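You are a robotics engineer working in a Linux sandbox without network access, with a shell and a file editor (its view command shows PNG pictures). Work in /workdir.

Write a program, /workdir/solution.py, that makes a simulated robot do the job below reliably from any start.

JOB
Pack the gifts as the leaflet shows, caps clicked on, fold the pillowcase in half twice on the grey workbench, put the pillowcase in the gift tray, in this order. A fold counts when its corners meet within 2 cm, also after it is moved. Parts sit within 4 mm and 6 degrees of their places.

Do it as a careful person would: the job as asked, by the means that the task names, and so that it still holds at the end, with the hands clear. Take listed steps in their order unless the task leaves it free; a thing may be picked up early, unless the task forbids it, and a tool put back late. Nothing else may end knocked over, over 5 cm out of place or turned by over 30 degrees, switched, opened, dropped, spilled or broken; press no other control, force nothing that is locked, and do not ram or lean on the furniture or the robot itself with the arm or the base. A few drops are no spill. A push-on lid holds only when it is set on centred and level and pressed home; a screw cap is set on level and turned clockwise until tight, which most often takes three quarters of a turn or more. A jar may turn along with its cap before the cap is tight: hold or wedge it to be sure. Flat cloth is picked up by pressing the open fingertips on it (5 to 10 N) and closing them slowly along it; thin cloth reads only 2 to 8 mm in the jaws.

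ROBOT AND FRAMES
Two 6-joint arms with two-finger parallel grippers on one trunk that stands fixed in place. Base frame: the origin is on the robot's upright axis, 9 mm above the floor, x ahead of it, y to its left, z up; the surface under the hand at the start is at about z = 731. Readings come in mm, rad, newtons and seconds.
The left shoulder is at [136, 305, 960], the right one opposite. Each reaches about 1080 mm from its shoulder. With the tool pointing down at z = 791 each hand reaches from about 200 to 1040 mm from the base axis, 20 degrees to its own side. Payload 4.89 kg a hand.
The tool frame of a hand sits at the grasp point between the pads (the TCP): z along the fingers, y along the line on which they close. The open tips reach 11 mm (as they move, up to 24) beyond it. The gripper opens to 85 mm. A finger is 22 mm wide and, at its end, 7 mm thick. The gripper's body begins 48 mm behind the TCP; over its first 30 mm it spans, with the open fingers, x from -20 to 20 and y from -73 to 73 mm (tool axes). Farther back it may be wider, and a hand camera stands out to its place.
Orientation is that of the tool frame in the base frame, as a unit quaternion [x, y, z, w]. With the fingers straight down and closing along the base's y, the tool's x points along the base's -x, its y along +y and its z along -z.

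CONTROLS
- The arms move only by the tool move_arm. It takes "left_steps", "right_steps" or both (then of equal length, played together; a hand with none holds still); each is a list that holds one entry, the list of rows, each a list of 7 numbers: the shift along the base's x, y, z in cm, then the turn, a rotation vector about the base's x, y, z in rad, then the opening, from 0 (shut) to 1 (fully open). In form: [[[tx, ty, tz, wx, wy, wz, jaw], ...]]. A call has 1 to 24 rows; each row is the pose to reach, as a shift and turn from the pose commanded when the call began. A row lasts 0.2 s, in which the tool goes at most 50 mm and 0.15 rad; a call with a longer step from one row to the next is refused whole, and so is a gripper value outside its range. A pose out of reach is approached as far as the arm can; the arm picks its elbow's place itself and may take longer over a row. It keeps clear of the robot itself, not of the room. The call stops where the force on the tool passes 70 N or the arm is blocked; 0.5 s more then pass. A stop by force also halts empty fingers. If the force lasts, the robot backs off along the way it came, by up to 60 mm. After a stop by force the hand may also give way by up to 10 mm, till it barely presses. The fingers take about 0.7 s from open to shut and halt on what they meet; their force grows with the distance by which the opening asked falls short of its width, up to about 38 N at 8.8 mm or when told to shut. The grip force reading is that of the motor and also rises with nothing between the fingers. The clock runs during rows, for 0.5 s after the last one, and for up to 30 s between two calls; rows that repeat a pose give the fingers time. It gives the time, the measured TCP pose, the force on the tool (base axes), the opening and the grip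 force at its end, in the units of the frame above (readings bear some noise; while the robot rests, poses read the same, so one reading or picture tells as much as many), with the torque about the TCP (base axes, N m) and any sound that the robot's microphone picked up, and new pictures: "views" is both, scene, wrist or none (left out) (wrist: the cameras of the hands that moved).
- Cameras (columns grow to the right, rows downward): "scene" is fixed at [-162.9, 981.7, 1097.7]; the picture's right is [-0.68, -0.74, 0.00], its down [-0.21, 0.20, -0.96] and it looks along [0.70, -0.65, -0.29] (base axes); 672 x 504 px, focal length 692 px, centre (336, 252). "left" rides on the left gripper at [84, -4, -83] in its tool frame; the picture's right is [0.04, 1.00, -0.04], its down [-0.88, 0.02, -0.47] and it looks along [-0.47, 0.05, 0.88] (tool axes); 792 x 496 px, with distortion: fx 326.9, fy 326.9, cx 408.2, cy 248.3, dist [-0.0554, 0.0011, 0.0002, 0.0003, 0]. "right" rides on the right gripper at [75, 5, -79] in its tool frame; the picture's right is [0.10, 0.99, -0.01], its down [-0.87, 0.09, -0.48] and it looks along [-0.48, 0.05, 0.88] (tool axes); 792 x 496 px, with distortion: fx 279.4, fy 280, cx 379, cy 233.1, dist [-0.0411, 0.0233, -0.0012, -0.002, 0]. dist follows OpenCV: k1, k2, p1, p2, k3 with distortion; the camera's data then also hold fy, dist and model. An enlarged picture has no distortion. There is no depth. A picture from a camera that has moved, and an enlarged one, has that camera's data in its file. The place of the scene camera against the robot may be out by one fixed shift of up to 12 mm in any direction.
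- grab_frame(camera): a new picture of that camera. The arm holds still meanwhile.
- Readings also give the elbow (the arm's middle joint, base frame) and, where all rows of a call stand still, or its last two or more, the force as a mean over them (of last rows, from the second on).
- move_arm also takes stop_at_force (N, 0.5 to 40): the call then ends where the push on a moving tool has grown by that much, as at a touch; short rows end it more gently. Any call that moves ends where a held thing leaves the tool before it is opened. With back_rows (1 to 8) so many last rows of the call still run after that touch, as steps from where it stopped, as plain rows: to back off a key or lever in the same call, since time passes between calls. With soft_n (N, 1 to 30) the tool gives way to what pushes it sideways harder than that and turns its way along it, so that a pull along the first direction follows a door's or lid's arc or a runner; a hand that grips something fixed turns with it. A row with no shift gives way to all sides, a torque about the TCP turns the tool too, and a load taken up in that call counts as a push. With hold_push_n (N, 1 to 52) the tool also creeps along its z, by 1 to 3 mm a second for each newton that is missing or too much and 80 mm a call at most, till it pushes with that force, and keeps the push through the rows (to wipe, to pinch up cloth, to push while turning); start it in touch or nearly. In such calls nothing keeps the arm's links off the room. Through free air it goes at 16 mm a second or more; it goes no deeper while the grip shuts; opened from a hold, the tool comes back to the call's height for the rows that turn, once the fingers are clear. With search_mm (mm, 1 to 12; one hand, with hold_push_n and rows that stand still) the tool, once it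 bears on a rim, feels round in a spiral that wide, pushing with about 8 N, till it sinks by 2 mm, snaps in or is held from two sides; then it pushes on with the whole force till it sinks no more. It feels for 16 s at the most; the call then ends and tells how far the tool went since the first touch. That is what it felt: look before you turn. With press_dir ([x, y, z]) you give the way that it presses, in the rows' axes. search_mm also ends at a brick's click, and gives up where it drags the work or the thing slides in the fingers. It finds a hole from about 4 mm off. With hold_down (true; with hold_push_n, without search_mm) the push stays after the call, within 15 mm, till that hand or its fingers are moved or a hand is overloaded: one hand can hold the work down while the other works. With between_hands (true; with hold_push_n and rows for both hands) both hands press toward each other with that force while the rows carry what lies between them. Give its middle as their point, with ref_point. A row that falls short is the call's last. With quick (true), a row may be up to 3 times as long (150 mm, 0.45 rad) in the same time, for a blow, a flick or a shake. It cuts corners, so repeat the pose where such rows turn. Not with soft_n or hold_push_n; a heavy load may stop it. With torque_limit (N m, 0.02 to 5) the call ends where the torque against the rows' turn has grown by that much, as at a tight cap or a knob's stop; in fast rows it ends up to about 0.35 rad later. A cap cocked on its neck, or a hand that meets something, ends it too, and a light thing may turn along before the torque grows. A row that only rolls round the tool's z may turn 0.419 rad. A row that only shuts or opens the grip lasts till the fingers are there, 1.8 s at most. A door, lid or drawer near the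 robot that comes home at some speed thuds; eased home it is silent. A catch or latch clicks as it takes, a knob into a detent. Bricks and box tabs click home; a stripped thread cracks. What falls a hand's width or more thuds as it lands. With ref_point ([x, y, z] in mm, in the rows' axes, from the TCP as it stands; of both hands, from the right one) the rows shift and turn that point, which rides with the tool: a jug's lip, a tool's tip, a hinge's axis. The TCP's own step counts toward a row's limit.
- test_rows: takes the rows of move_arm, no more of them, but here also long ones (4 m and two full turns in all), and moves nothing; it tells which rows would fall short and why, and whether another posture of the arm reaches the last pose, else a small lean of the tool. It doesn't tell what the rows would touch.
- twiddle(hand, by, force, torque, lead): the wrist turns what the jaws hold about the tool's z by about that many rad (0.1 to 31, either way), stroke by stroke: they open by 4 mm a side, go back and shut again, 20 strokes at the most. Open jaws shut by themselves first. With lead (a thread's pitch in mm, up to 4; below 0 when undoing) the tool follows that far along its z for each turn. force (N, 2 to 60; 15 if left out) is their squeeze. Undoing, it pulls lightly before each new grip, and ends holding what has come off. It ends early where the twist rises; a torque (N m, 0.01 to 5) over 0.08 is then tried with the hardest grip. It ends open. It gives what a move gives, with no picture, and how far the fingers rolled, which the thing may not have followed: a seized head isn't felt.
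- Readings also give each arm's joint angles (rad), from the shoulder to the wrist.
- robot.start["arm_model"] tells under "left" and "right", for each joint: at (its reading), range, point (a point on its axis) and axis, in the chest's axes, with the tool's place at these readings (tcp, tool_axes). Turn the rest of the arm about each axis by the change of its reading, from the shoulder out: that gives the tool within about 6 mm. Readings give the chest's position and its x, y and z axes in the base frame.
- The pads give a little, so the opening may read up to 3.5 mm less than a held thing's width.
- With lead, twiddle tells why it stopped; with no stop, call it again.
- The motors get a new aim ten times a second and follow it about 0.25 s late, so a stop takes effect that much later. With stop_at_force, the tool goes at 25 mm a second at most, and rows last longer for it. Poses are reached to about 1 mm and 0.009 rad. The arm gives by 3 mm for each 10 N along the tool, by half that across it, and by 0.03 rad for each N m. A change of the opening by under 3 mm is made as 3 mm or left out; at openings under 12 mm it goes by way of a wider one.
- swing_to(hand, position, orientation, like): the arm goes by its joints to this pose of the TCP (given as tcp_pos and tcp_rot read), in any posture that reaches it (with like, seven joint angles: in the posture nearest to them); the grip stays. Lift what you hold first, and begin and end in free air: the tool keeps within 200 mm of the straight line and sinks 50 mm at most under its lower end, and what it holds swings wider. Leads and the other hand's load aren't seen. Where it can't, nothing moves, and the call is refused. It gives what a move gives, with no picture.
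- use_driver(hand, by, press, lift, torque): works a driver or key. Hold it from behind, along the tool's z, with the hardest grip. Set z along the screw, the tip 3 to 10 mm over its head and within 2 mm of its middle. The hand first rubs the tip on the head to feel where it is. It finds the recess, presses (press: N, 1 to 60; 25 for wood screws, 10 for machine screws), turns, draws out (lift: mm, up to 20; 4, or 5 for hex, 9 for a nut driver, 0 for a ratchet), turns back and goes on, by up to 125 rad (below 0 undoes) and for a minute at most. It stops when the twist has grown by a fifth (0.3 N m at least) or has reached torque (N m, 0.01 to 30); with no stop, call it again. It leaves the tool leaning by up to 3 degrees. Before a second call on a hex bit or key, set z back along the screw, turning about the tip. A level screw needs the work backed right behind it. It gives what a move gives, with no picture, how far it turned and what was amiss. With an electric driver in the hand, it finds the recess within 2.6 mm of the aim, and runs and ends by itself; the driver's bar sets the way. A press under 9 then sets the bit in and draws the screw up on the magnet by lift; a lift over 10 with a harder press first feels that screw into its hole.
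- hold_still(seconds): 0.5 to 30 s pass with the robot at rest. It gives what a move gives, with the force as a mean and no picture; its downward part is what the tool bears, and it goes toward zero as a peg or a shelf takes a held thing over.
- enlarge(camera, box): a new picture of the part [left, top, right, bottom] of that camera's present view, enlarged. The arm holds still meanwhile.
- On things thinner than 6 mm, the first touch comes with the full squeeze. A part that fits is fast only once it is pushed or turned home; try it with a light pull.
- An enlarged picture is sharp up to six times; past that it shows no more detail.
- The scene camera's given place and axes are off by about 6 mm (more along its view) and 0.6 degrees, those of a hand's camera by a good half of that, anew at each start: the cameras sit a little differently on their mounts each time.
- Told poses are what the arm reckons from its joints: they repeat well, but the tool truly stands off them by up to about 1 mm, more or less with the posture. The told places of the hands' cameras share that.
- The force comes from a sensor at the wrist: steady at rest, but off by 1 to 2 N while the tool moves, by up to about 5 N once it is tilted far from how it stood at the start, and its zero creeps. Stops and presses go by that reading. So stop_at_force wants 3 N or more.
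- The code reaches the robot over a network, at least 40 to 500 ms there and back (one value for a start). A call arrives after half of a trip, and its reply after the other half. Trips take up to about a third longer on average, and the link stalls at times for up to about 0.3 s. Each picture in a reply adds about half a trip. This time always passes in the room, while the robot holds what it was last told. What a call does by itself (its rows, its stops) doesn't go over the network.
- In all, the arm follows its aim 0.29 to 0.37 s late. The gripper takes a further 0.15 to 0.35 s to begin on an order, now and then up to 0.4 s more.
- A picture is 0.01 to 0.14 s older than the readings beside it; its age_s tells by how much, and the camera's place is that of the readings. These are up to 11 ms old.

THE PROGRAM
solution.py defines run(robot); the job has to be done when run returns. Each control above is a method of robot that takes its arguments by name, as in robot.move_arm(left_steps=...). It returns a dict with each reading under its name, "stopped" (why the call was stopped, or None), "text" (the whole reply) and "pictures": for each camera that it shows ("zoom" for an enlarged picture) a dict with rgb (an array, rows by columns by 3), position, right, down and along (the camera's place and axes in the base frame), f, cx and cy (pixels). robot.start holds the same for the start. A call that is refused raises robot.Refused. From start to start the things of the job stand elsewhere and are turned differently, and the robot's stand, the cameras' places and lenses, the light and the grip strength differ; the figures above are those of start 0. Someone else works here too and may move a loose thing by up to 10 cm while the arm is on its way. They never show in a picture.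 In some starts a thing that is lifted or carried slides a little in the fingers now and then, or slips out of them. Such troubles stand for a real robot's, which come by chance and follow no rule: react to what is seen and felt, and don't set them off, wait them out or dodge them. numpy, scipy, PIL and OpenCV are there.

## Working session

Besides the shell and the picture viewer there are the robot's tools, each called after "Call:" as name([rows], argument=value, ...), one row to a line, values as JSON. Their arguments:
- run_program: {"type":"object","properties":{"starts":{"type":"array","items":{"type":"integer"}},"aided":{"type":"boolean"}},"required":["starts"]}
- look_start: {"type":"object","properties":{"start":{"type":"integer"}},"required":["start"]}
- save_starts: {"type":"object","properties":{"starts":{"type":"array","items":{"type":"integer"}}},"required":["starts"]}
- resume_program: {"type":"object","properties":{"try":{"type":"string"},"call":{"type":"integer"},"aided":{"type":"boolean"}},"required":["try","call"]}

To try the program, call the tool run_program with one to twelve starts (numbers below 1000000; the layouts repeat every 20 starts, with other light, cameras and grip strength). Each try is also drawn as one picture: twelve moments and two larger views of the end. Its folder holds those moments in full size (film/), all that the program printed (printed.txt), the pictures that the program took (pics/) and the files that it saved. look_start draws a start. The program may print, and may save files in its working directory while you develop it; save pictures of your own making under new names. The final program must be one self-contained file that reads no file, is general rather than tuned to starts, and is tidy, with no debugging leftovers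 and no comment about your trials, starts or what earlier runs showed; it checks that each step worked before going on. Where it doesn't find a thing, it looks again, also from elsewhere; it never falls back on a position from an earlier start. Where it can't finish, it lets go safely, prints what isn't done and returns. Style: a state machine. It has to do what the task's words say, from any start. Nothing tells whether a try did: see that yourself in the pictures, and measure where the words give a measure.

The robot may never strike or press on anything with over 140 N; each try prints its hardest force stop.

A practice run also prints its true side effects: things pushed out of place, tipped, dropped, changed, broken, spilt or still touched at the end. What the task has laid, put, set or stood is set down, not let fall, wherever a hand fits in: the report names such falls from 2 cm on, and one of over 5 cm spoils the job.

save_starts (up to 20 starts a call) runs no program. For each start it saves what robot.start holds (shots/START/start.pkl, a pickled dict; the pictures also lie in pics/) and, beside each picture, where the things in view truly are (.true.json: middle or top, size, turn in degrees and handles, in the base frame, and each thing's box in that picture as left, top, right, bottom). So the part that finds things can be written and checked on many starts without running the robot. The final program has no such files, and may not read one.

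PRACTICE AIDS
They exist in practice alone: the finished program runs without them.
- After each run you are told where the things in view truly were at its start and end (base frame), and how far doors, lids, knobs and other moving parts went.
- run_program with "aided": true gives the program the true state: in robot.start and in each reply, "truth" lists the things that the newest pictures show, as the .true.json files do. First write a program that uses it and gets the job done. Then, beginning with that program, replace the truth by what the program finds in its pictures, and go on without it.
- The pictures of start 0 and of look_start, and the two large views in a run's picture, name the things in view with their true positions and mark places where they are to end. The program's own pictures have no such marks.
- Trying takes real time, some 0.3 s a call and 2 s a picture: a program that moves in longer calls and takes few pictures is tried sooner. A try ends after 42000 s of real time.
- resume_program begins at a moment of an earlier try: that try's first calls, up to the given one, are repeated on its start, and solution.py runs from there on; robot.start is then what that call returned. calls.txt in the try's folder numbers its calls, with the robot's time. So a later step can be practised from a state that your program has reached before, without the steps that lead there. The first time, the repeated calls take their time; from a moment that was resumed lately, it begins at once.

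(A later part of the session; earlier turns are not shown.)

```bash
cd /workdir; ls; ls src dev; wc -l src/*; cat build.sh
```

```text
best_047.py
build.sh
cl.sh
dev
exp
last.sh
mont.py
pics
runs
shots
solution.py
src
src_bak_046
src_bak_053
src_old
start0
sum.py
tr.sh
v
dev:
data.py
h_base.py
h_c2.py
h_c3.py
h_c4.py
h_cloth.py
h_data.py
h_face.py
h_fast.py
h_folds.py
h_job.py
h_k1.py
h_k2.py
h_k3.py
h_k4.py
h_k5.py
h_k6.py
h_k7.py
h_k8.py
h_key.py
h_lab.py
h_m.py
h_map.py
h_p1.py
h_p2.py
h_pack.py
mkkey.py
moved.py
pk.py
plan2.py
plan_dbg.py
plan_test.py
reach2.py
reach3.py
reach4.py
reach5.py
reach6.py
reach7.py
reach8.py
reach9.py
t1.py
t10.py
t11.py
t12.py
t13.py
t14.py
t2.py
t3.py
t4.py
t5.py
t6.py
t7.py
t8.py
t9.py
t_cal.py
t_find.py
t_leaf.py
t_parts.py
t_plan.py
t_tray.py
x1.py
x2.py
x3.py
x4.py
x5.py
x6.py

src:
a_core.py
b_view.py
c_find.py
c_sheet.py
d_grip.py
e_cloth.py
f_pack.py
g_job.py
   304 src/a_core.py
   297 src/b_view.py
   410 src/c_find.py
   152 src/c_sheet.py
   191 src/d_grip.py
   257 src/e_cloth.py
   310 src/f_pack.py
   199 src/g_job.py
  2120 total
#!/bin/bash
# usage: build.sh harness...
cd /workdir; rm -rf /tmp/ticket; mkdir -p /tmp/ticket; chmod 777 /tmp/ticket; fs=""; for h in "$@"; do fs="$fs dev/$h.py"; done
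cat src/[a-z]_*.py $fs > solution.py; python3 -m pyflakes solution.py 2>/dev/null | grep -v "unable to detect" | head; python3 -c "import ast;ast.parse(open('solution.py').read())"
```

```bash
cd /workdir; cat src/e_cloth.py
```

```text
# ---------------------------------------------------------------- two-handed moves for the pillowcase

Frame = namedtuple("Frame", "point angle jaw tilt", defaults=(0.0, 0.0))        # a line of shut fingertips; the wrists lean the way it faces
LOOK_HEIGHT = 170.0
OVERHANG = 27.0                 # how far a hem is slid over the bench's edge to be taken by its faces
FLAP = 31.0                     # how far beyond the fingertips such a hem comes to lie when it is let go


class Pinch(namedtuple("Pinch", "left right splay", defaults=(0.0,))):
    """Both hands side by side: how far aside on a line each of them is, and how far their wrists lean apart."""

    def poses(self, point, angle, jaw=0.0, tilt=0.0):
        """The hands' poses with the jaws closing across the line and the cameras on the outside."""
        along = heading(angle + np.pi / 2)
        poses = {}
        for hand, offset, other in zip(HANDS, (self.left, self.right), (self.right, self.left)):
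            rot = Rotation.from_rotvec(along * tilt) * pointing_down(angle - np.sign(offset - other) * np.pi / 2, self.splay)
            poses[hand] = Step(point + along * offset - rot.apply(UP * TIP), rot, jaw)
        return poses

    def paths(self, frames):
        return by_hand([self.poses(*frame) for frame in frames])


def by_hand(poses):
    return {hand: [pose[hand] for pose in poses] for hand in HANDS}


def glide(start, end, count):
    """Evenly spaced frames from one to another, both included."""
    end = end._replace(angle=start.angle + wrap(end.angle - start.angle))
    return [Frame(*(a + (b - a) * share for a, b in zip(start, end))) for share in np.linspace(0, 1, count + 1)]


def letting_go(line, tilt, way):
    """Opens the jaws at the first of these (ahead, up) places, and draws them off the cloth along the others."""
    return [Frame(line.at(ahead, 0, up), line.angle, 28.0, tilt) for ahead, up in way[:1] * 2 + way]


class Move:
    """A two-handed move. `frames` are those that try the arms' reach most; `bed` is the room that the cloth needs."""

    bed = None

    def checkpoints(self):
        return (self.pinch.poses(*frame) for frame in self.frames())


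class Halving(Move, namedtuple("Halving", "pinch start end hang_tilt tilt")):
    """The flat cloth is pinched up along its middle, lifted till both halves hang together, and laid down again."""

    HANG, RUN = CLOTH_LENGTH / 2, 250.0

    @property
    def outcome(self):
        return Sheet.ideal(self.end.at(17 - Sheet.SIZES[1][0] / 2), self.end.angle, 1)

    bed = outcome

    def hover(self, height, jaw=FULL_OPEN):
        return Frame(self.start.at(up=height), self.start.angle, jaw)

    def lifting(self):
        return glide(self.hover(self.HANG, 0.0), self.laying(1)[0], 4)

    def laying(self, count=16):
        """Lowers the cloth on a slant, so that it trails flat behind the hands."""
        end = self.end
        return glide(Frame(end.at(-self.RUN, 0, self.HANG), end.angle, 0.0, self.hang_tilt), Frame(end.at(up=13), end.angle, 0.0, self.tilt), count)

    def leaving(self):
        return letting_go(self.end, self.tilt, [(0, 18), (8, 21), (17, 25), (25, 28), (25, 68), (0, 128)])

    def frames(self):
        return [*self.leaving()[-3:], *self.laying(2)[1:], *self.lifting()[::2], self.hover(LOOK_HEIGHT)]


class Slide(Move, namedtuple("Slide", "start end folds")):
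    """Shut fingertips press the cloth on the bench and slide it, till its hem has come from one line to another."""

    FEET = {1: ((-58, 25), (-80, 165)), 2: ((-58, 35), (-165, 112))}        # where the hands press, seen from the hem

    @property
    def bed(self):
        return Sheet.behind(self.end, self.folds)

    def poses(self, share, height):
        """The cloth is mostly turned before it reaches the edge."""
        feet = np.array(self.FEET[self.folds])
        start, end = (line.at(*feet.mean(0)) for line in (self.start, self.end))
        turn = wrap(self.end.angle - self.start.angle) * min(share / 0.75, 1)
        pivot = Line(start + (end - start) * share ** 1.5, self.start.angle + turn)
        left, right = (pivot.at(*foot, height) for foot in feet - feet.mean(0))
        return Pinch(0, level_distance(left, right), 0.12).poses(*line_through(left, right))

    def checkpoints(self):
        return (self.poses(share, height) for share, height in ((0, LOOK_HEIGHT), (0, 0), (0.5, 0), (1, 0), (1, 100)))


class HemGrip(Move, namedtuple("HemGrip", "edge folds tilt")):
    """Takes the hem that hangs over the bench's edge: one finger of each hand dives under it and lifts it."""

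    OPENING = 74.0

    @property
    def pinch(self):
        return Pinch(16, 178 if self.folds == 1 else 139)

    @property
    def hem(self):
        return self.edge.moved(OVERHANG)

    @property
    def bed(self):
        return Sheet.behind(self.hem, self.folds)

    def frame(self, ahead, up, jaw=OPENING, steeper=0.0):
        """Puts the tip of the lower finger there."""
        tilt, half, short = self.tilt - steeper, max(jaw, 3) / 2, TIP - tip_reach(max(jaw, 3))
        sin, cos = np.sin(tilt), np.cos(tilt)
        return Frame(self.edge.at(ahead - half * cos - short * sin, 0, up + half * sin - short * cos), self.edge.angle, jaw, tilt)

    def diving(self):
        steeper = min(0.1, self.tilt - 0.55)
        return [self.frame(OVERHANG + beyond, up, steeper=steeper) for beyond, up in ((12, 40), (12, 0), (8, -23), (0, -27))] + [self.frame(10, -26)]

    def rising(self):
        return [self.frame(12, -15), self.frame(9, -4), self.frame(1, 4)]

    def closing(self):
        return [self.frame(1, 4, jaw) for jaw in (*np.linspace(self.OPENING, 10, 7)[1:], 0.0, 0.0)]

    def frames(self):
        return [self.closing()[-1], *self.diving()[::2], Frame(self.edge.at(-5, 0, 100), self.edge.angle, 0.0, self.tilt - 0.1)]


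class Doubling(Move, namedtuple("Doubling", "grip tilt")):
    """The held hem is raised, which draws the strip nearer, and then laid over on to the strip's far end."""

    @property
    def pinch(self):
        return self.grip.pinch

    @property
    def far_end(self):
        """About where the far end of the strip comes to lie, rather too near than too far."""
        return self.grip.edge.moved(-204, -5)

    def lifting(self):
        """The way down is no steeper than the cloth can trail, or it would be laid too long."""
        edge, tilt, goal = self.grip.edge, self.grip.tilt, self.far_end.moved(FLAP)
        way = [(edge.at(0, 0, 40), 0), (edge.at(-5, 0, 130), 0.15), (goal.at(95, 0, 130), 0.45), (goal.at(62, 0, 95), 0.7),
               (goal.at(31, 0, 55), 0.9), (goal.at(12, 0, 31), 1), (goal.at(0, 0, 21), 1)]
        return [Frame(point, edge.angle, 0.0, tilt + (self.tilt - tilt) * share) for point, share in way]

    def over(self, far_end, height):
        return Frame(far_end.at(FLAP, 0, height), far_end.angle, 0.0, self.tilt)

    def leaving(self, far_end):
        return letting_go(far_end.moved(FLAP), self.tilt, [(0, 19), (-8, 21), (-16, 24), (-25, 28), (0, 75)])

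    def frames(self):
        return [*self.leaving(self.far_end.moved(-20))[-2:], *self.lifting()[2:5]]


class Haul(Move, namedtuple("Haul", "grip end run hang_tilt tilt")):
    """The folded cloth is lifted by its hem, with all corners in one hand, and laid down in the tray."""

    HANG = CLOTH_LENGTH / 2 - 15

    @property
    def pinch(self):
        return self.grip.pinch

    @property
    def outcome(self):
        return Sheet.behind(self.end.moved(FLAP), 2)

    def lifting(self):
        edge, end, top = self.grip.edge, self.end, self.HANG + TRAY_HEIGHT + 8
        peeling = [Frame(edge.at(ahead, 0, up), edge.angle, 0.0, self.grip.tilt) for ahead, up in ((-5, 30), (-30, 110), (-75, 190), (-105, top))]
        return [*peeling, Frame(end.at(30 - self.run, 0, top - TRAY_FLOOR), end.angle, 0.0, self.hang_tilt)]

    def laying(self, count=16):
        end = self.end
        return glide(Frame(end.at(-self.run, 0, self.HANG), end.angle, 0.0, self.hang_tilt), Frame(end.at(up=12), end.angle, 0.0, self.tilt), count)

    def leaving(self):
        return letting_go(self.end, self.tilt, [(0, 15), (3, 22), (6, 32), (6, 45), (3, 70)])

    def frames(self):
        return [self.lifting()[-1], *self.laying(2), *self.leaving()[2::2]]


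class ClothPlanner(Planner):
    """Chooses where the pillowcase is laid and how far the wrists lean, so that both arms can do the work."""

    ENOUGH = 20.0

    def __init__(self, rig, bench, tray, parts, edge):
        super().__init__(rig, bench, tray, parts)
        self.tray, self.edge = tray, edge

    def margins(self, moves):
        for move in moves:
            if move.bed:
                yield -move.bed.inside(self.around.low).max()
            for poses in move.checkpoints():
                yield self.rig.margin(poses)
                yield from (2 * self.around.gap(pose) for pose in poses.values())

    def best(self, options):
        """Of (cost, moves) options, the first move of the one whose least margin is best for its cost."""
        best, best_score = None, -np.inf
        for cost, moves in sorted(options, key=lambda option: option[0]):
            least, floor = self.ENOUGH, max(best_score + cost, 0)
            for margin in self.margins(moves):
                if (least := min(least, margin)) <= floor:
                    break
            else:
                best, best_score = moves[0], least - cost
        if best is None:
            raise Trouble("the arms cannot reach where the pillowcase has to go")
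        return best

    def hem_grip(self, near, folds, hem=None):
        """Where on the bench's edge to take a cloth that lies near a point; if its hem is known, it has to slide there."""
        middle = self.edge.offsets(near)[1] - Sheet.SIZES[folds][0] / 2
        options = []
        for aside, tilt in itertools.product(range(-240, 241, 15), (0.7, 0.6)):
            grip = HemGrip(self.edge.moved(0, middle + aside), folds, tilt)
            moves = [grip] + [Doubling(grip, -0.4)] * (folds == 1) + [Slide(hem, grip.hem, folds)] * (hem is not None)
            options.append((abs(aside) / 20 + (0.7 - tilt) * 100, moves))
        return self.best(options)

    def halving(self, sheet):
        """The strip is turned in the air as far as the arms allow towards the way that it has to lie for the second fold."""
        span = sheet.size[1] / 2 - 22
        berth = self.hem_grip(sheet.centre, 1).edge.moved(0, CLOTH_LENGTH / 4)
        return self.best(((90 - turn) / 2 + (inward - 186) / 10 + abs(aside) / 30 + abs(0.5 - hang_tilt) * 20 + (0.5 - tilt) * 10,
                          [Halving(Pinch(-span, span), Line(sheet.centre, sheet.angle + np.pi),
                                   berth.moved(-inward, aside, np.radians(turn)).moved(CLOTH_LENGTH / 4), hang_tilt, tilt)])
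                         for turn, inward, aside, hang_tilt, tilt
                         in itertools.product((90, 80, 70, 60, 50), (186, 206), (0, -35, 35, -70, 70), (0.5, 0.7, 0.2), (0.5, 0.3)))

    def doubling(self, grip):
        return self.best(((0.6 + tilt) * 50, [Doubling(grip, tilt)]) for tilt in (-0.6, -0.5, -0.4, -0.3, -0.2))

    def haul(self, grip):
        """The hands end as near to the front wall as they can, so that the cloth has room before the gifts."""
        tray, front = self.tray, TRAY_WALL - TRAY_LENGTH / 2
        wall = Line(tray.point(front, 0, TRAY_FLOOR), tray.angle + np.pi)
        return self.best((abs(aside) / 3 + abs(hang_tilt - 0.5) * 10 + abs(tilt - 0.2) * 20,
                          [Haul(grip, wall.moved(-55, aside - CLOTH_WIDTH / 4), (INSERT_FRONT - front) * tray.scale - 95, hang_tilt, tilt)])
                         for aside, hang_tilt, tilt in itertools.product((0, -15), np.arange(0.2, 1.25, 0.15), np.arange(-0.2, 0.45, 0.1)))
```

```bash
cd /workdir; cat src/g_job.py
```

```text
class Job(Packing):
    """The states that fold the pillowcase and lay it in the tray, and the loop that runs all states."""

    MOST_VISITS = 12            # to one state, for one thing

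    def __init__(self, robot):
        super().__init__(robot)
        self.edge = None            # the bench's front edge
        self.sheet = None           # the pillowcase as it was last seen or laid
        self.grip = None            # where and how its hem is to be taken
        self.move = None            # the move in which it hangs from the hands

    def cloth_planner(self):
        return ClothPlanner(self.rig, self.bench, self.tray, self.others(None), self.edge)

    def hover(self, poses):
        """Takes both hands to these poses and gives their pictures, the left one first."""
        self.rig.travel(poses, min(pose.pos[2] for pose in poses.values()))
        return [self.eyes.look(hand) for hand in HANDS]

    def rest(self):
        self.rig.travel({hand: self.planner().rest(hand) for hand in HANDS}, self.level + CRUISE)

    def check_hold(self):
        if min(self.rig.opening(hand) for hand in HANDS) < 1:
            raise Slipped("the pillowcase is not in the fingers")

    def lift(self, move):
        """Lifts the held cloth and takes it to where the laying begins."""
        self.check_hold()
        self.move = move
        self.rig.play(move.pinch.paths(move.lifting()), stride=22)
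        self.check_hold()

    def lay(self):
        """Lays the hanging cloth down and lets go of it."""
        rig, move = self.rig, self.move
        rig.play(move.pinch.paths(move.laying()[:-3]), stride=25)
        rig.play(move.pinch.paths(move.laying()[-3:]), stride=8, stop_at_force=9)
        rig.play(move.pinch.paths(move.leaving()))
        self.sheet, self.move = move.outcome, None

    def find_cloth(self):
        """Looks over the whole bench for its edge and for the pillowcase, and goes on according to the folds."""
        views = self.look_over_bench()
        self.bench = Bench(views, self.bench.chart)
        self.edge = self.bench.front_edge(views)
        folds, angle = (self.sheet.folds, self.sheet.angle) if self.sheet else (0, 0.0)
        turns = np.radians(np.arange(-45, 46, 3) if folds else np.arange(-90, 90, 3))
        self.sheet, _ = fit_sheet(views, spot_sheet(views, self.bench.chart, folds, angle + turns))
        self.rest()
        if self.tray.outside(self.sheet.centre) < 0:
            return State.CHECK_TRAY
        return State.SLIDE_TO_EDGE if folds else State.FOLD_ONCE

    def gather(self, move, opening=48.0):
        """Presses the open fingertips on the cloth and closes them along it; tells whether both hands have a pleat."""
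        rig = self.rig
        rig.play(move.pinch.paths([move.hover(height + tip_reach(opening) - TIP, opening) for height in (60, 60, 12)]), stride=25)
        rig.play({hand: [rig.aim[hand]] * 5 + [rig.aim[hand]._replace(jaw=0.0)] for hand in HANDS}, hold_push_n=8)
        rig.shift(HANDS, UP * 7)
        if min(rig.opening(hand) for hand in HANDS) > 1:
            return True
        rig.shift(HANDS, UP * 5, opening)
        return False

    def fold_once(self):
        """Measures the cloth from above, makes sure from close by that it is still there, and halves it."""
        planner = self.cloth_planner()
        move = planner.halving(self.sheet)
        self.sheet = find_sheet(self.hover(move.pinch.poses(*move.hover(LOOK_HEIGHT + 35))), self.sheet)
        move = planner.halving(self.sheet)
        seen, support = fit_sheet(self.hover(move.pinch.poses(*move.hover(80))), self.sheet)
        if support < 0.3 or level_distance(seen.centre, self.sheet.centre) > 15:
            raise Trouble("the pillowcase has been moved")
        if not any(self.gather(move._replace(start=move.start.moved(shift))) for shift in (0.0, -1.5, 1.5)):
            raise Trouble("the fingers do not raise a pleat")
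        self.lift(move)
        self.lay()
        return State.SLIDE_TO_EDGE

    def slide_to_edge(self):
        """Checks the latest fold, and slides the cloth till its hem hangs over the bench's edge."""
        rig, folds = self.rig, self.sheet.folds
        views = self.hover(Slide(self.sheet.hem, self.sheet.hem, folds).poses(0, LOOK_HEIGHT))
        found = find_sheet(views, self.sheet)
        if folds < 2 or level_distance(found.centre, self.sheet.centre) > 18:
            self.sheet = found      # four layers have a ragged outline, which tells their turn less well than the folding did
        hem = find_corner(views[0], self.sheet.hem)
        self.grip = self.cloth_planner().hem_grip(self.sheet.centre, folds, hem)
        rig.play(by_hand([Slide(hem, hem, folds).poses(0, height) for height in (LOOK_HEIGHT, 55)]))
        slide = Slide(find_corner(self.eyes.look("left"), hem), self.grip.hem, folds)
        if level_distance(slide.start.point, hem.point) > 12:
            raise Trouble("the pillowcase has been moved")
        rig.play(by_hand([slide.poses(0, height) for height in (45, 10)]), stride=12)
        rig.play({hand: [rig.aim[hand]] * 8 for hand in HANDS}, hold_push_n=3.5)
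        paths = by_hand([slide.poses(share, 0) for share in np.linspace(0, 1, CALL_ROWS)])
        rig.play({hand: [step._replace(pos=at_height(step.pos, rig.aim[hand].pos[2])) for step in paths[hand]] for hand in HANDS}, hold_push_n=3.5)
        self.sheet = slide.bed
        rig.shift(HANDS, UP * 70, stride=25)
        return State.TAKE_HEM

    def take_hem(self):
        """Makes sure that the hem hangs over the edge as far as it should, and takes it by its faces."""
        rig, grip = self.rig, self.grip
        rig.travel(grip.pinch.poses(*grip.diving()[0]), self.level + 90)
        ahead, aside, _ = grip.hem.offsets(find_corner(self.eyes.look("left"), grip.hem).point)
        if max(abs(ahead), abs(aside)) > 9:
            raise Trouble("the hem does not hang over the edge as it should")
        rig.play(grip.pinch.paths(grip.diving()[1:]), stride=10)
        if any(np.linalg.norm(rig.measured(hand).pos - pose.pos) > 5 for hand, pose in grip.pinch.poses(*grip.diving()[-1]).items()):
            raise Trouble("the fingers do not get under the hem")
        rig.play(grip.pinch.paths(grip.rising()), stride=5)
        with suppress(Slipped):     # layers that slide over each other are felt as a slip
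            rig.play(grip.pinch.paths(grip.closing()))
        self.check_hold()
        return State.FOLD_TWICE if grip.folds == 1 else State.LAY_IN_TRAY

    def see_far_end(self, guess):
        """The far end of the strip under the hands, from its loose corners to its crease."""
        corners = guess.moved(turn=-np.pi / 2), guess.moved(0, Sheet.SIZES[1][0], np.pi)
        left, right = (find_corner(self.eyes.closeup(hand, corner.point, 60), corner).point for hand, corner in zip(HANDS, corners))
        return line_through(left, right)

    def fold_twice(self):
        """Lays the held end of the strip on the other one, which may creep away a little as the crease rolls along."""
        rig, move = self.rig, self.cloth_planner().doubling(self.grip)
        self.lift(move)
        far_end = move.far_end
        for _ in range(4):
            before, far_end = far_end, self.see_far_end(far_end)
            rig.play(move.pinch.paths([move.over(far_end, 21)]), stride=6)
            if level_distance(far_end.point, before.point) < 3:
                break
        rig.play(move.pinch.paths([move.over(far_end, 12)]), stride=4, stop_at_force=6)
        rig.play(move.pinch.paths(move.leaving(far_end)))
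        self.sheet, self.move = Sheet.behind(far_end.moved(turn=-np.pi / 2), 2), None
        return State.SLIDE_TO_EDGE

    def lay_in_tray(self):
        self.lift(self.cloth_planner().haul(self.grip))
        tray, support = fit_tray([self.eyes.look(hand) for hand in HANDS], self.tray, list(self.parts.values()), STANDING_TRAY)
        if support < 0.25 or level_distance(tray.centre, self.tray.centre) > 12:
            self.tray_in_doubt = True
            raise Trouble("the tray is not where it was")
        self.lay()
        return State.CHECK_TRAY

    def check_tray(self):
        """Sees whether the pillowcase lies folded within the walls of the tray."""
        views, _ = self.look_round(self.sheet.centre, distance=330)
        self.sheet = find_sheet(views, self.sheet, [self.tray, *self.parts.values()])
        if self.tray.outside(self.sheet.corners).max() > 12:
            raise Trouble("the pillowcase hangs over the tray's wall")
        return State.WITHDRAW

    def recover_cloth(self):
        """Lets go of the cloth and lifts the hands clear."""
        rig = self.rig
        self.move = None
        rig.shift(HANDS, UP * 5, 60.0)
        rig.shift(HANDS, UP * max(self.level + CRUISE - rig.aim["right"].pos[2], 0), stride=25)
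        self.rest()
        return State.FIND_TRAY if self.tray_in_doubt else State.FIND_CLOTH

    def give_up(self):
        """Tells what is left to do, sets down what the hands hold and lets go of it."""
        undone = [f"pack the {kind.name}" for kind in GIFTS + CAPS if kind not in self.packed]
        undone += ["fold the pillowcase in half", "fold it in half again", "lay it neatly in the gift tray"][self.sheet.folds if self.sheet else 0:]
        print("Not done: " + "; ".join(undone) + ".")
        holding = [hand for hand in HANDS if self.rig.aim[hand].jaw == 0 and self.rig.opening(hand) > 1]
        if holding:
            self.rig.shift(holding, UP * (self.level + TIP - min(self.rig.aim[hand].pos[2] for hand in holding)), stride=4, stop_at_force=5)
            self.rig.shift(holding, UP * 2, FULL_OPEN)
        return State.WITHDRAW

    def withdraw(self):
        if self.tray:
            self.rest()
        return State.END

    def work(self):
        state, visits = State.SURVEY, Counter()
        while state is not State.END:
            visits[state, self.kind] += 1
            if visits[state, self.kind] > self.MOST_VISITS:
                state = State.GIVE_UP
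            try:
                state = getattr(self, state.name.lower())()
            except Trouble as trouble:
                print(f"{state.name}: {trouble}")
                recovery = State.RECOVER_CLOTH if len(self.packed) == len(GIFTS + CAPS) else State.RECOVER_PART
                state = {State.GIVE_UP: State.WITHDRAW, State.WITHDRAW: State.END}.get(state, recovery)


def run(robot):
    Job(robot).work()
```

```bash
cd /workdir; cat src/a_core.py
```

```text
"""Packs a gift tray, folds a pillowcase twice and lays it in the tray.

Lengths are in mm, angles in rad and forces in N; places are in the robot's base frame.
"""
import itertools
from collections import Counter, namedtuple
from contextlib import suppress
from enum import Enum, auto
from functools import cached_property

import cv2
import numpy as np
from scipy import ndimage
from scipy.optimize import least_squares
from scipy.spatial import cKDTree
from scipy.spatial.transform import Rotation

HANDS = ("left", "right")
UP = np.array([0.0, 0.0, 1.0])
FULL_OPEN = 85.0
TIP = 24.0                  # how far the shut fingertips reach beyond the TCP
ROW_SHIFT, ROW_TURN, CALL_ROWS = 46.0, 0.14, 24


class Trouble(Exception):
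    """A step did not work."""


class Slipped(Trouble):
    """What was held has left the fingers."""


# ---------------------------------------------------------------- geometry

def unit(v):
    return np.asarray(v, float) / np.linalg.norm(v)


def heading(angle):
    """The level unit vector at this angle from the base's x axis."""
    return np.array([np.cos(angle), np.sin(angle), 0.0])


def bearing(v):
    return float(np.arctan2(v[1], v[0]))


def wrap(angle):
    return (angle + np.pi) % (2 * np.pi) - np.pi


def at_height(point, z):
    return np.array([point[0], point[1], z], float)


def level_distance(a, b):
    return float(np.hypot(a[0] - b[0], a[1] - b[1]))


class Line(namedtuple("Line", "point angle")):
    """A level line through a point. It faces the direction `angle`; "aside" is along it, to the left of that."""

    @property
    def axes(self):
        return np.array([heading(self.angle), heading(self.angle + np.pi / 2), UP])

    def at(self, ahead=0.0, aside=0.0, up=0.0):
        return self.point + (ahead, aside, up) @ self.axes

    def moved(self, ahead=0.0, aside=0.0, turn=0.0):
        return Line(self.at(ahead, aside), self.angle + turn)

    def offsets(self, points):
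        """How far points lie ahead, aside and up."""
        return ((points - self.point) @ self.axes.T).T


def line_through(start, end):
    """The line from one point that has the other one aside."""
    return Line(start, bearing(end - start) - np.pi / 2)


def pointing_down(yaw, pitch=0.0):
    """Fingers down, the hand camera looking along `yaw`; `pitch` swings the fingertips that way."""
    return Rotation.from_euler("ZY", [yaw, np.pi - pitch])


def tip_reach(opening):
    """How far the fingertips reach beyond the TCP at this opening."""
    link = 57.15
    return TIP - link + np.sqrt(link ** 2 - (opening / 2 - 6) ** 2)


def capsule_gap(first, second):
    """The least distance between two sets of capsules, each (starts, ends, radii)."""
    (a0, a1, ra), (b0, b1, rb) = first, second
    points = (a0[:, None] + np.linspace(0, 1, 12)[:, None] * (a1 - a0)[:, None])[:, :, None]
    along = b1 - b0
    share = np.clip(((points - b0) * along).sum(-1) / np.maximum((along ** 2).sum(-1), 1e-9), 0, 1)
    distance = np.linalg.norm(points - b0 - share[..., None] * along, axis=-1)
    return float((distance.min(1) - ra[:, None] - rb).min())


def capsules(items):
    return tuple(np.array(column, float) for column in zip(*items))


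# ---------------------------------------------------------------- arms

Posture = namedtuple("Posture", "spare roll links")
Step = namedtuple("Step", "pos rot jaw")
TOOL = Step(np.zeros(3), Rotation.identity(), 0.0)
NEAREST_WRIST = 277.0           # how near a wrist can come to the axis of its arm's base
SHELF_CORNER = (168.0, 814.0)   # the front and the top of the shelf that carries the arms


class Arm:
    """Elbow-up inverse kinematics, to tell beforehand what can be reached and how near the arms come."""

    def __init__(self, model, chest):
        points, axes = np.array(model["point"]) + chest, np.array(model["axis"])
        normal = axes[1]

        def in_plane(v):
            return np.linalg.norm(v - (v @ normal) * normal)

        self.base = points[0]
        self.offsets = [(points[k] - points[0]) @ normal for k in (1, 3, 5)]
        self.upper, self.fore = in_plane(points[3] - points[1]), in_plane(points[4] - points[3])
        self.wrist = abs((points[6] - points[5]) @ axes[5])
        self.hand = abs((np.array(model["tcp"]) + chest - points[5]) @ axes[6])
        self.roll_limit = model["range"][6][1]

    def posture(self, pos, rot):
        """The posture for a TCP pose, with the reach that it leaves spare; None if there is none."""
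        x, y, z = rot.as_matrix().T
        wrist = pos - self.hand * z
        radius = level_distance(wrist, self.base)
        if radius < abs(self.offsets[2]) + 60:
            return None
        swing = bearing(wrist - self.base) - np.arcsin(self.offsets[2] / radius)
        out, normal = heading(swing), heading(swing + np.pi / 2)
        if abs(z @ normal) > 0.96:
            return None
        last = unit(np.cross(z, normal))
        knuckle = wrist - self.wrist * last
        far, high = (knuckle - self.base) @ out, (knuckle - self.base)[2]
        span = np.hypot(far, high)
        roll = np.arctan2(np.cross(-last, x) @ z, -last @ x)
        spare = min(self.upper + self.fore - span, radius - NEAREST_WRIST, far - 130, 300 * (self.roll_limit - abs(roll)))
        if spare < 0:
            return None
        rise = np.arctan2(high, far) + np.arccos((span ** 2 + self.upper ** 2 - self.fore ** 2) / (2 * span * self.upper))
        elbow = self.base + self.upper * (np.cos(rise) * out + np.sin(rise) * UP)
        upper, fore, tool = (offset * normal for offset in self.offsets)
        side = unit(tool)
        links = [(self.base + upper, elbow + upper, 62), (elbow + upper + side * 10, elbow + fore, 62),
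                 (elbow + fore, knuckle - tool + fore, 45), (knuckle - tool + fore - side * 15, knuckle + side * 15, 45),
                 (knuckle, wrist, 42), (wrist - z * 15, wrist + z * 150, 42),
                 (pos - z * 55 - y * 45, pos - z * 55 + y * 45, 25), (pos - z * 110 + x * 30, pos - z * 90 + x * 88, 25)]
        starts, ends, radii = links = capsules(links)
        over_shelf = np.maximum(np.stack([starts, ends])[:, 3:, ::2] - SHELF_CORNER, 0)
        spare = min(spare, 3 * (np.linalg.norm(over_shelf, axis=-1) - radii[3:]).min())
        return Posture(spare, roll, links) if spare > 0 else None


def between(start, end, count):
    """`count` even steps from one pose to another, all with the opening of the latter."""
    turn = (end.rot * start.rot.inv()).as_rotvec()
    return [Step(start.pos + (end.pos - start.pos) * s, Rotation.from_rotvec(turn * s) * start.rot, end.jaw)
            for s in np.arange(1, count + 1) / count]


class Rig:
    """The robot's controls, in terms of absolute poses."""

    def __init__(self, robot):
        self.robot = robot
        self.reading = robot.start
        chest = np.array(robot.start["chest position"])
        self.arms = {hand: Arm(robot.start["arm_model"][hand], chest) for hand in HANDS}
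        self.aim = {hand: self.measured(hand)._replace(jaw=min(self.opening(hand), FULL_OPEN)) for hand in HANDS}
        self.unsure = set()         # hands whose commanded pose has been moved by a touch
        self.sounds = []

    def measured(self, hand):
        return Step(np.array(self.reading[hand + "_tcp_pos"]), Rotation.from_quat(self.reading[hand + "_tcp_rot"]),
                    self.opening(hand))

    def opening(self, hand):
        return self.reading[hand + "_opening"]

    def force(self, hand):
        return np.array(self.reading[hand + "_contact_force"])

    def spare_reach(self, hand, pose):
        posture = self.arms[hand].posture(pose.pos, pose.rot)
        return posture.spare if posture else -100.0

    def arm_gap(self, poses):
        postures = [self.arms[hand].posture(pose.pos, pose.rot) for hand, pose in poses.items()]
        return capsule_gap(*(posture.links for posture in postures)) if len(postures) == 2 and all(postures) else np.inf

    def margin(self, poses, gap=5.0):
        """The least of the spare reach at these poses and of what the arms have to spare beyond a gap between them."""
        return min(*(self.spare_reach(hand, pose) for hand, pose in poses.items()), self.arm_gap(poses) - gap)

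    def rows(self, paths, stride):
        """Splits the waypoints of the hands into rows that are played together."""
        rows = {hand: [] for hand in paths}
        last = {hand: self.aim[hand] for hand in paths}
        for goals in zip(*paths.values()):
            goals = dict(zip(paths, goals))
            count = max(max(np.linalg.norm(goal.pos - last[hand].pos) / stride,
                            (goal.rot * last[hand].rot.inv()).magnitude() / ROW_TURN) for hand, goal in goals.items())
            for hand in paths:
                rows[hand] += between(last[hand], goals[hand], max(1, int(np.ceil(count - 0.03))))
            last = goals
        return rows

    def play(self, paths, stride=ROW_SHIFT, **options):
        """Moves the hands through their waypoints; tells whether a touch that was asked for ended the move."""
        feeling = "stop_at_force" in options or "search_mm" in options
        rows_left = np.inf
        while all(paths.values()):
            rows = self.rows(paths, stride)
            rows_left, rows_before = max(map(len, rows.values())), rows_left
            if rows_left >= rows_before:
                raise Trouble("the arm does not get any farther")
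            part = {hand: steps[:CALL_ROWS] for hand, steps in rows.items()}
            paths = {hand: steps[CALL_ROWS:] for hand, steps in rows.items()}
            arguments = {hand + "_steps": [[self.row(hand, step) for step in steps]] for hand, steps in part.items()}
            try:
                self.reading = self.robot.move_arm(**arguments, **options)
            except self.robot.Refused as refusal:
                raise Trouble(f"a move was refused ({refusal})") from refusal
            stopped = self.reading["stopped"]
            self.sounds.append(str(self.reading.get("heard")))
            for hand, steps in part.items():
                self.note_aim(hand, steps[-1], bool(stopped) or "hold_push_n" in options or "soft_n" in options)
            if stopped and "left the tool" in stopped:
                raise Slipped("what was held slipped out of the fingers")
            if stopped and ("blocked" in stopped or not feeling):
                raise Trouble(stopped)
            if stopped:
                return True
        return False

    def row(self, hand, step):
        start = self.aim[hand]
        return [*((step.pos - start.pos) / 10).tolist(), *(step.rot * start.rot.inv()).as_rotvec().tolist(),
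                float(np.clip(step.jaw / FULL_OPEN, 0, 1))]

    def note_aim(self, hand, step, touched):
        """After a touch the commanded pose is only known again once the hand has moved off freely."""
        measured = self.measured(hand)._replace(jaw=step.jaw)
        adrift = touched or hand in self.unsure or np.linalg.norm(measured.pos - step.pos) > 3
        if touched:
            self.unsure.add(hand)
        elif np.linalg.norm(measured.pos - self.aim[hand].pos) > 10:
            self.unsure.discard(hand)
        self.aim[hand] = measured if adrift else step

    def move(self, hand, pos=None, rot=None, jaw=None, **options):
        """A straight move of one hand; what is left out stays as it is."""
        goal = Step(*(now if new is None else new for now, new in zip(self.aim[hand], (pos, rot, jaw))))
        return self.play({hand: [goal]}, **options)

    def shift(self, hands, by, jaw=None, **options):
        paths = {hand: [Step(self.aim[hand].pos + by, self.aim[hand].rot, self.aim[hand].jaw if jaw is None else jaw)]
                 for hand in hands}
        return self.play(paths, **options)

    def sweep(self, hand, start, goal, count=8):
        """Waypoints from one pose to another that turn the way round that the wrist's range allows."""
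        def yaw_and_lean(rot):
            z = rot.apply(UP)
            lean = np.cross(-UP, z)
            lean *= np.arccos(np.clip(-z[2], -1, 1)) / max(np.linalg.norm(lean), 1e-9)
            return bearing((Rotation.from_rotvec(-lean) * rot).apply([-1, 0, 0])), lean

        arm = self.arms[hand]
        (yaw, lean), (end_yaw, end_lean) = yaw_and_lean(start.rot), yaw_and_lean(goal.rot)
        turn = wrap(end_yaw - yaw)
        before, after = arm.posture(start.pos, start.rot), arm.posture(goal.pos, goal.rot)
        if before and after:
            needed = before.roll - after.roll + wrap(bearing(goal.pos - arm.base) - bearing(start.pos - arm.base))
            turn = needed + wrap(turn - needed)
        return [Step(start.pos + (goal.pos - start.pos) * s,
                     Rotation.from_rotvec(lean + (end_lean - lean) * s) * pointing_down(yaw + turn * s), goal.jaw)
                for s in np.arange(1, count + 1) / count]

    def travel(self, goals, height, stride=ROW_SHIFT):
        """Takes the hands to their goals, crossing over at `height` at least."""
        paths = {}
        for hand, goal in goals.items():
            start = self.aim[hand]
            risen = start._replace(pos=at_height(start.pos, max(start.pos[2], height)))
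            above = goal._replace(pos=at_height(goal.pos, max(goal.pos[2], height)))
            paths[hand] = [risen, *self.sweep(hand, risen, above, 4), above, goal, goal]
        for steps in list(zip(*paths.values()))[1:]:
            if self.arm_gap({**self.aim, **dict(zip(paths, steps))}) < min(self.arm_gap(self.aim), 0) - 5:
                raise Trouble("one arm is in the way of the other")
        self.play(paths, stride)
```

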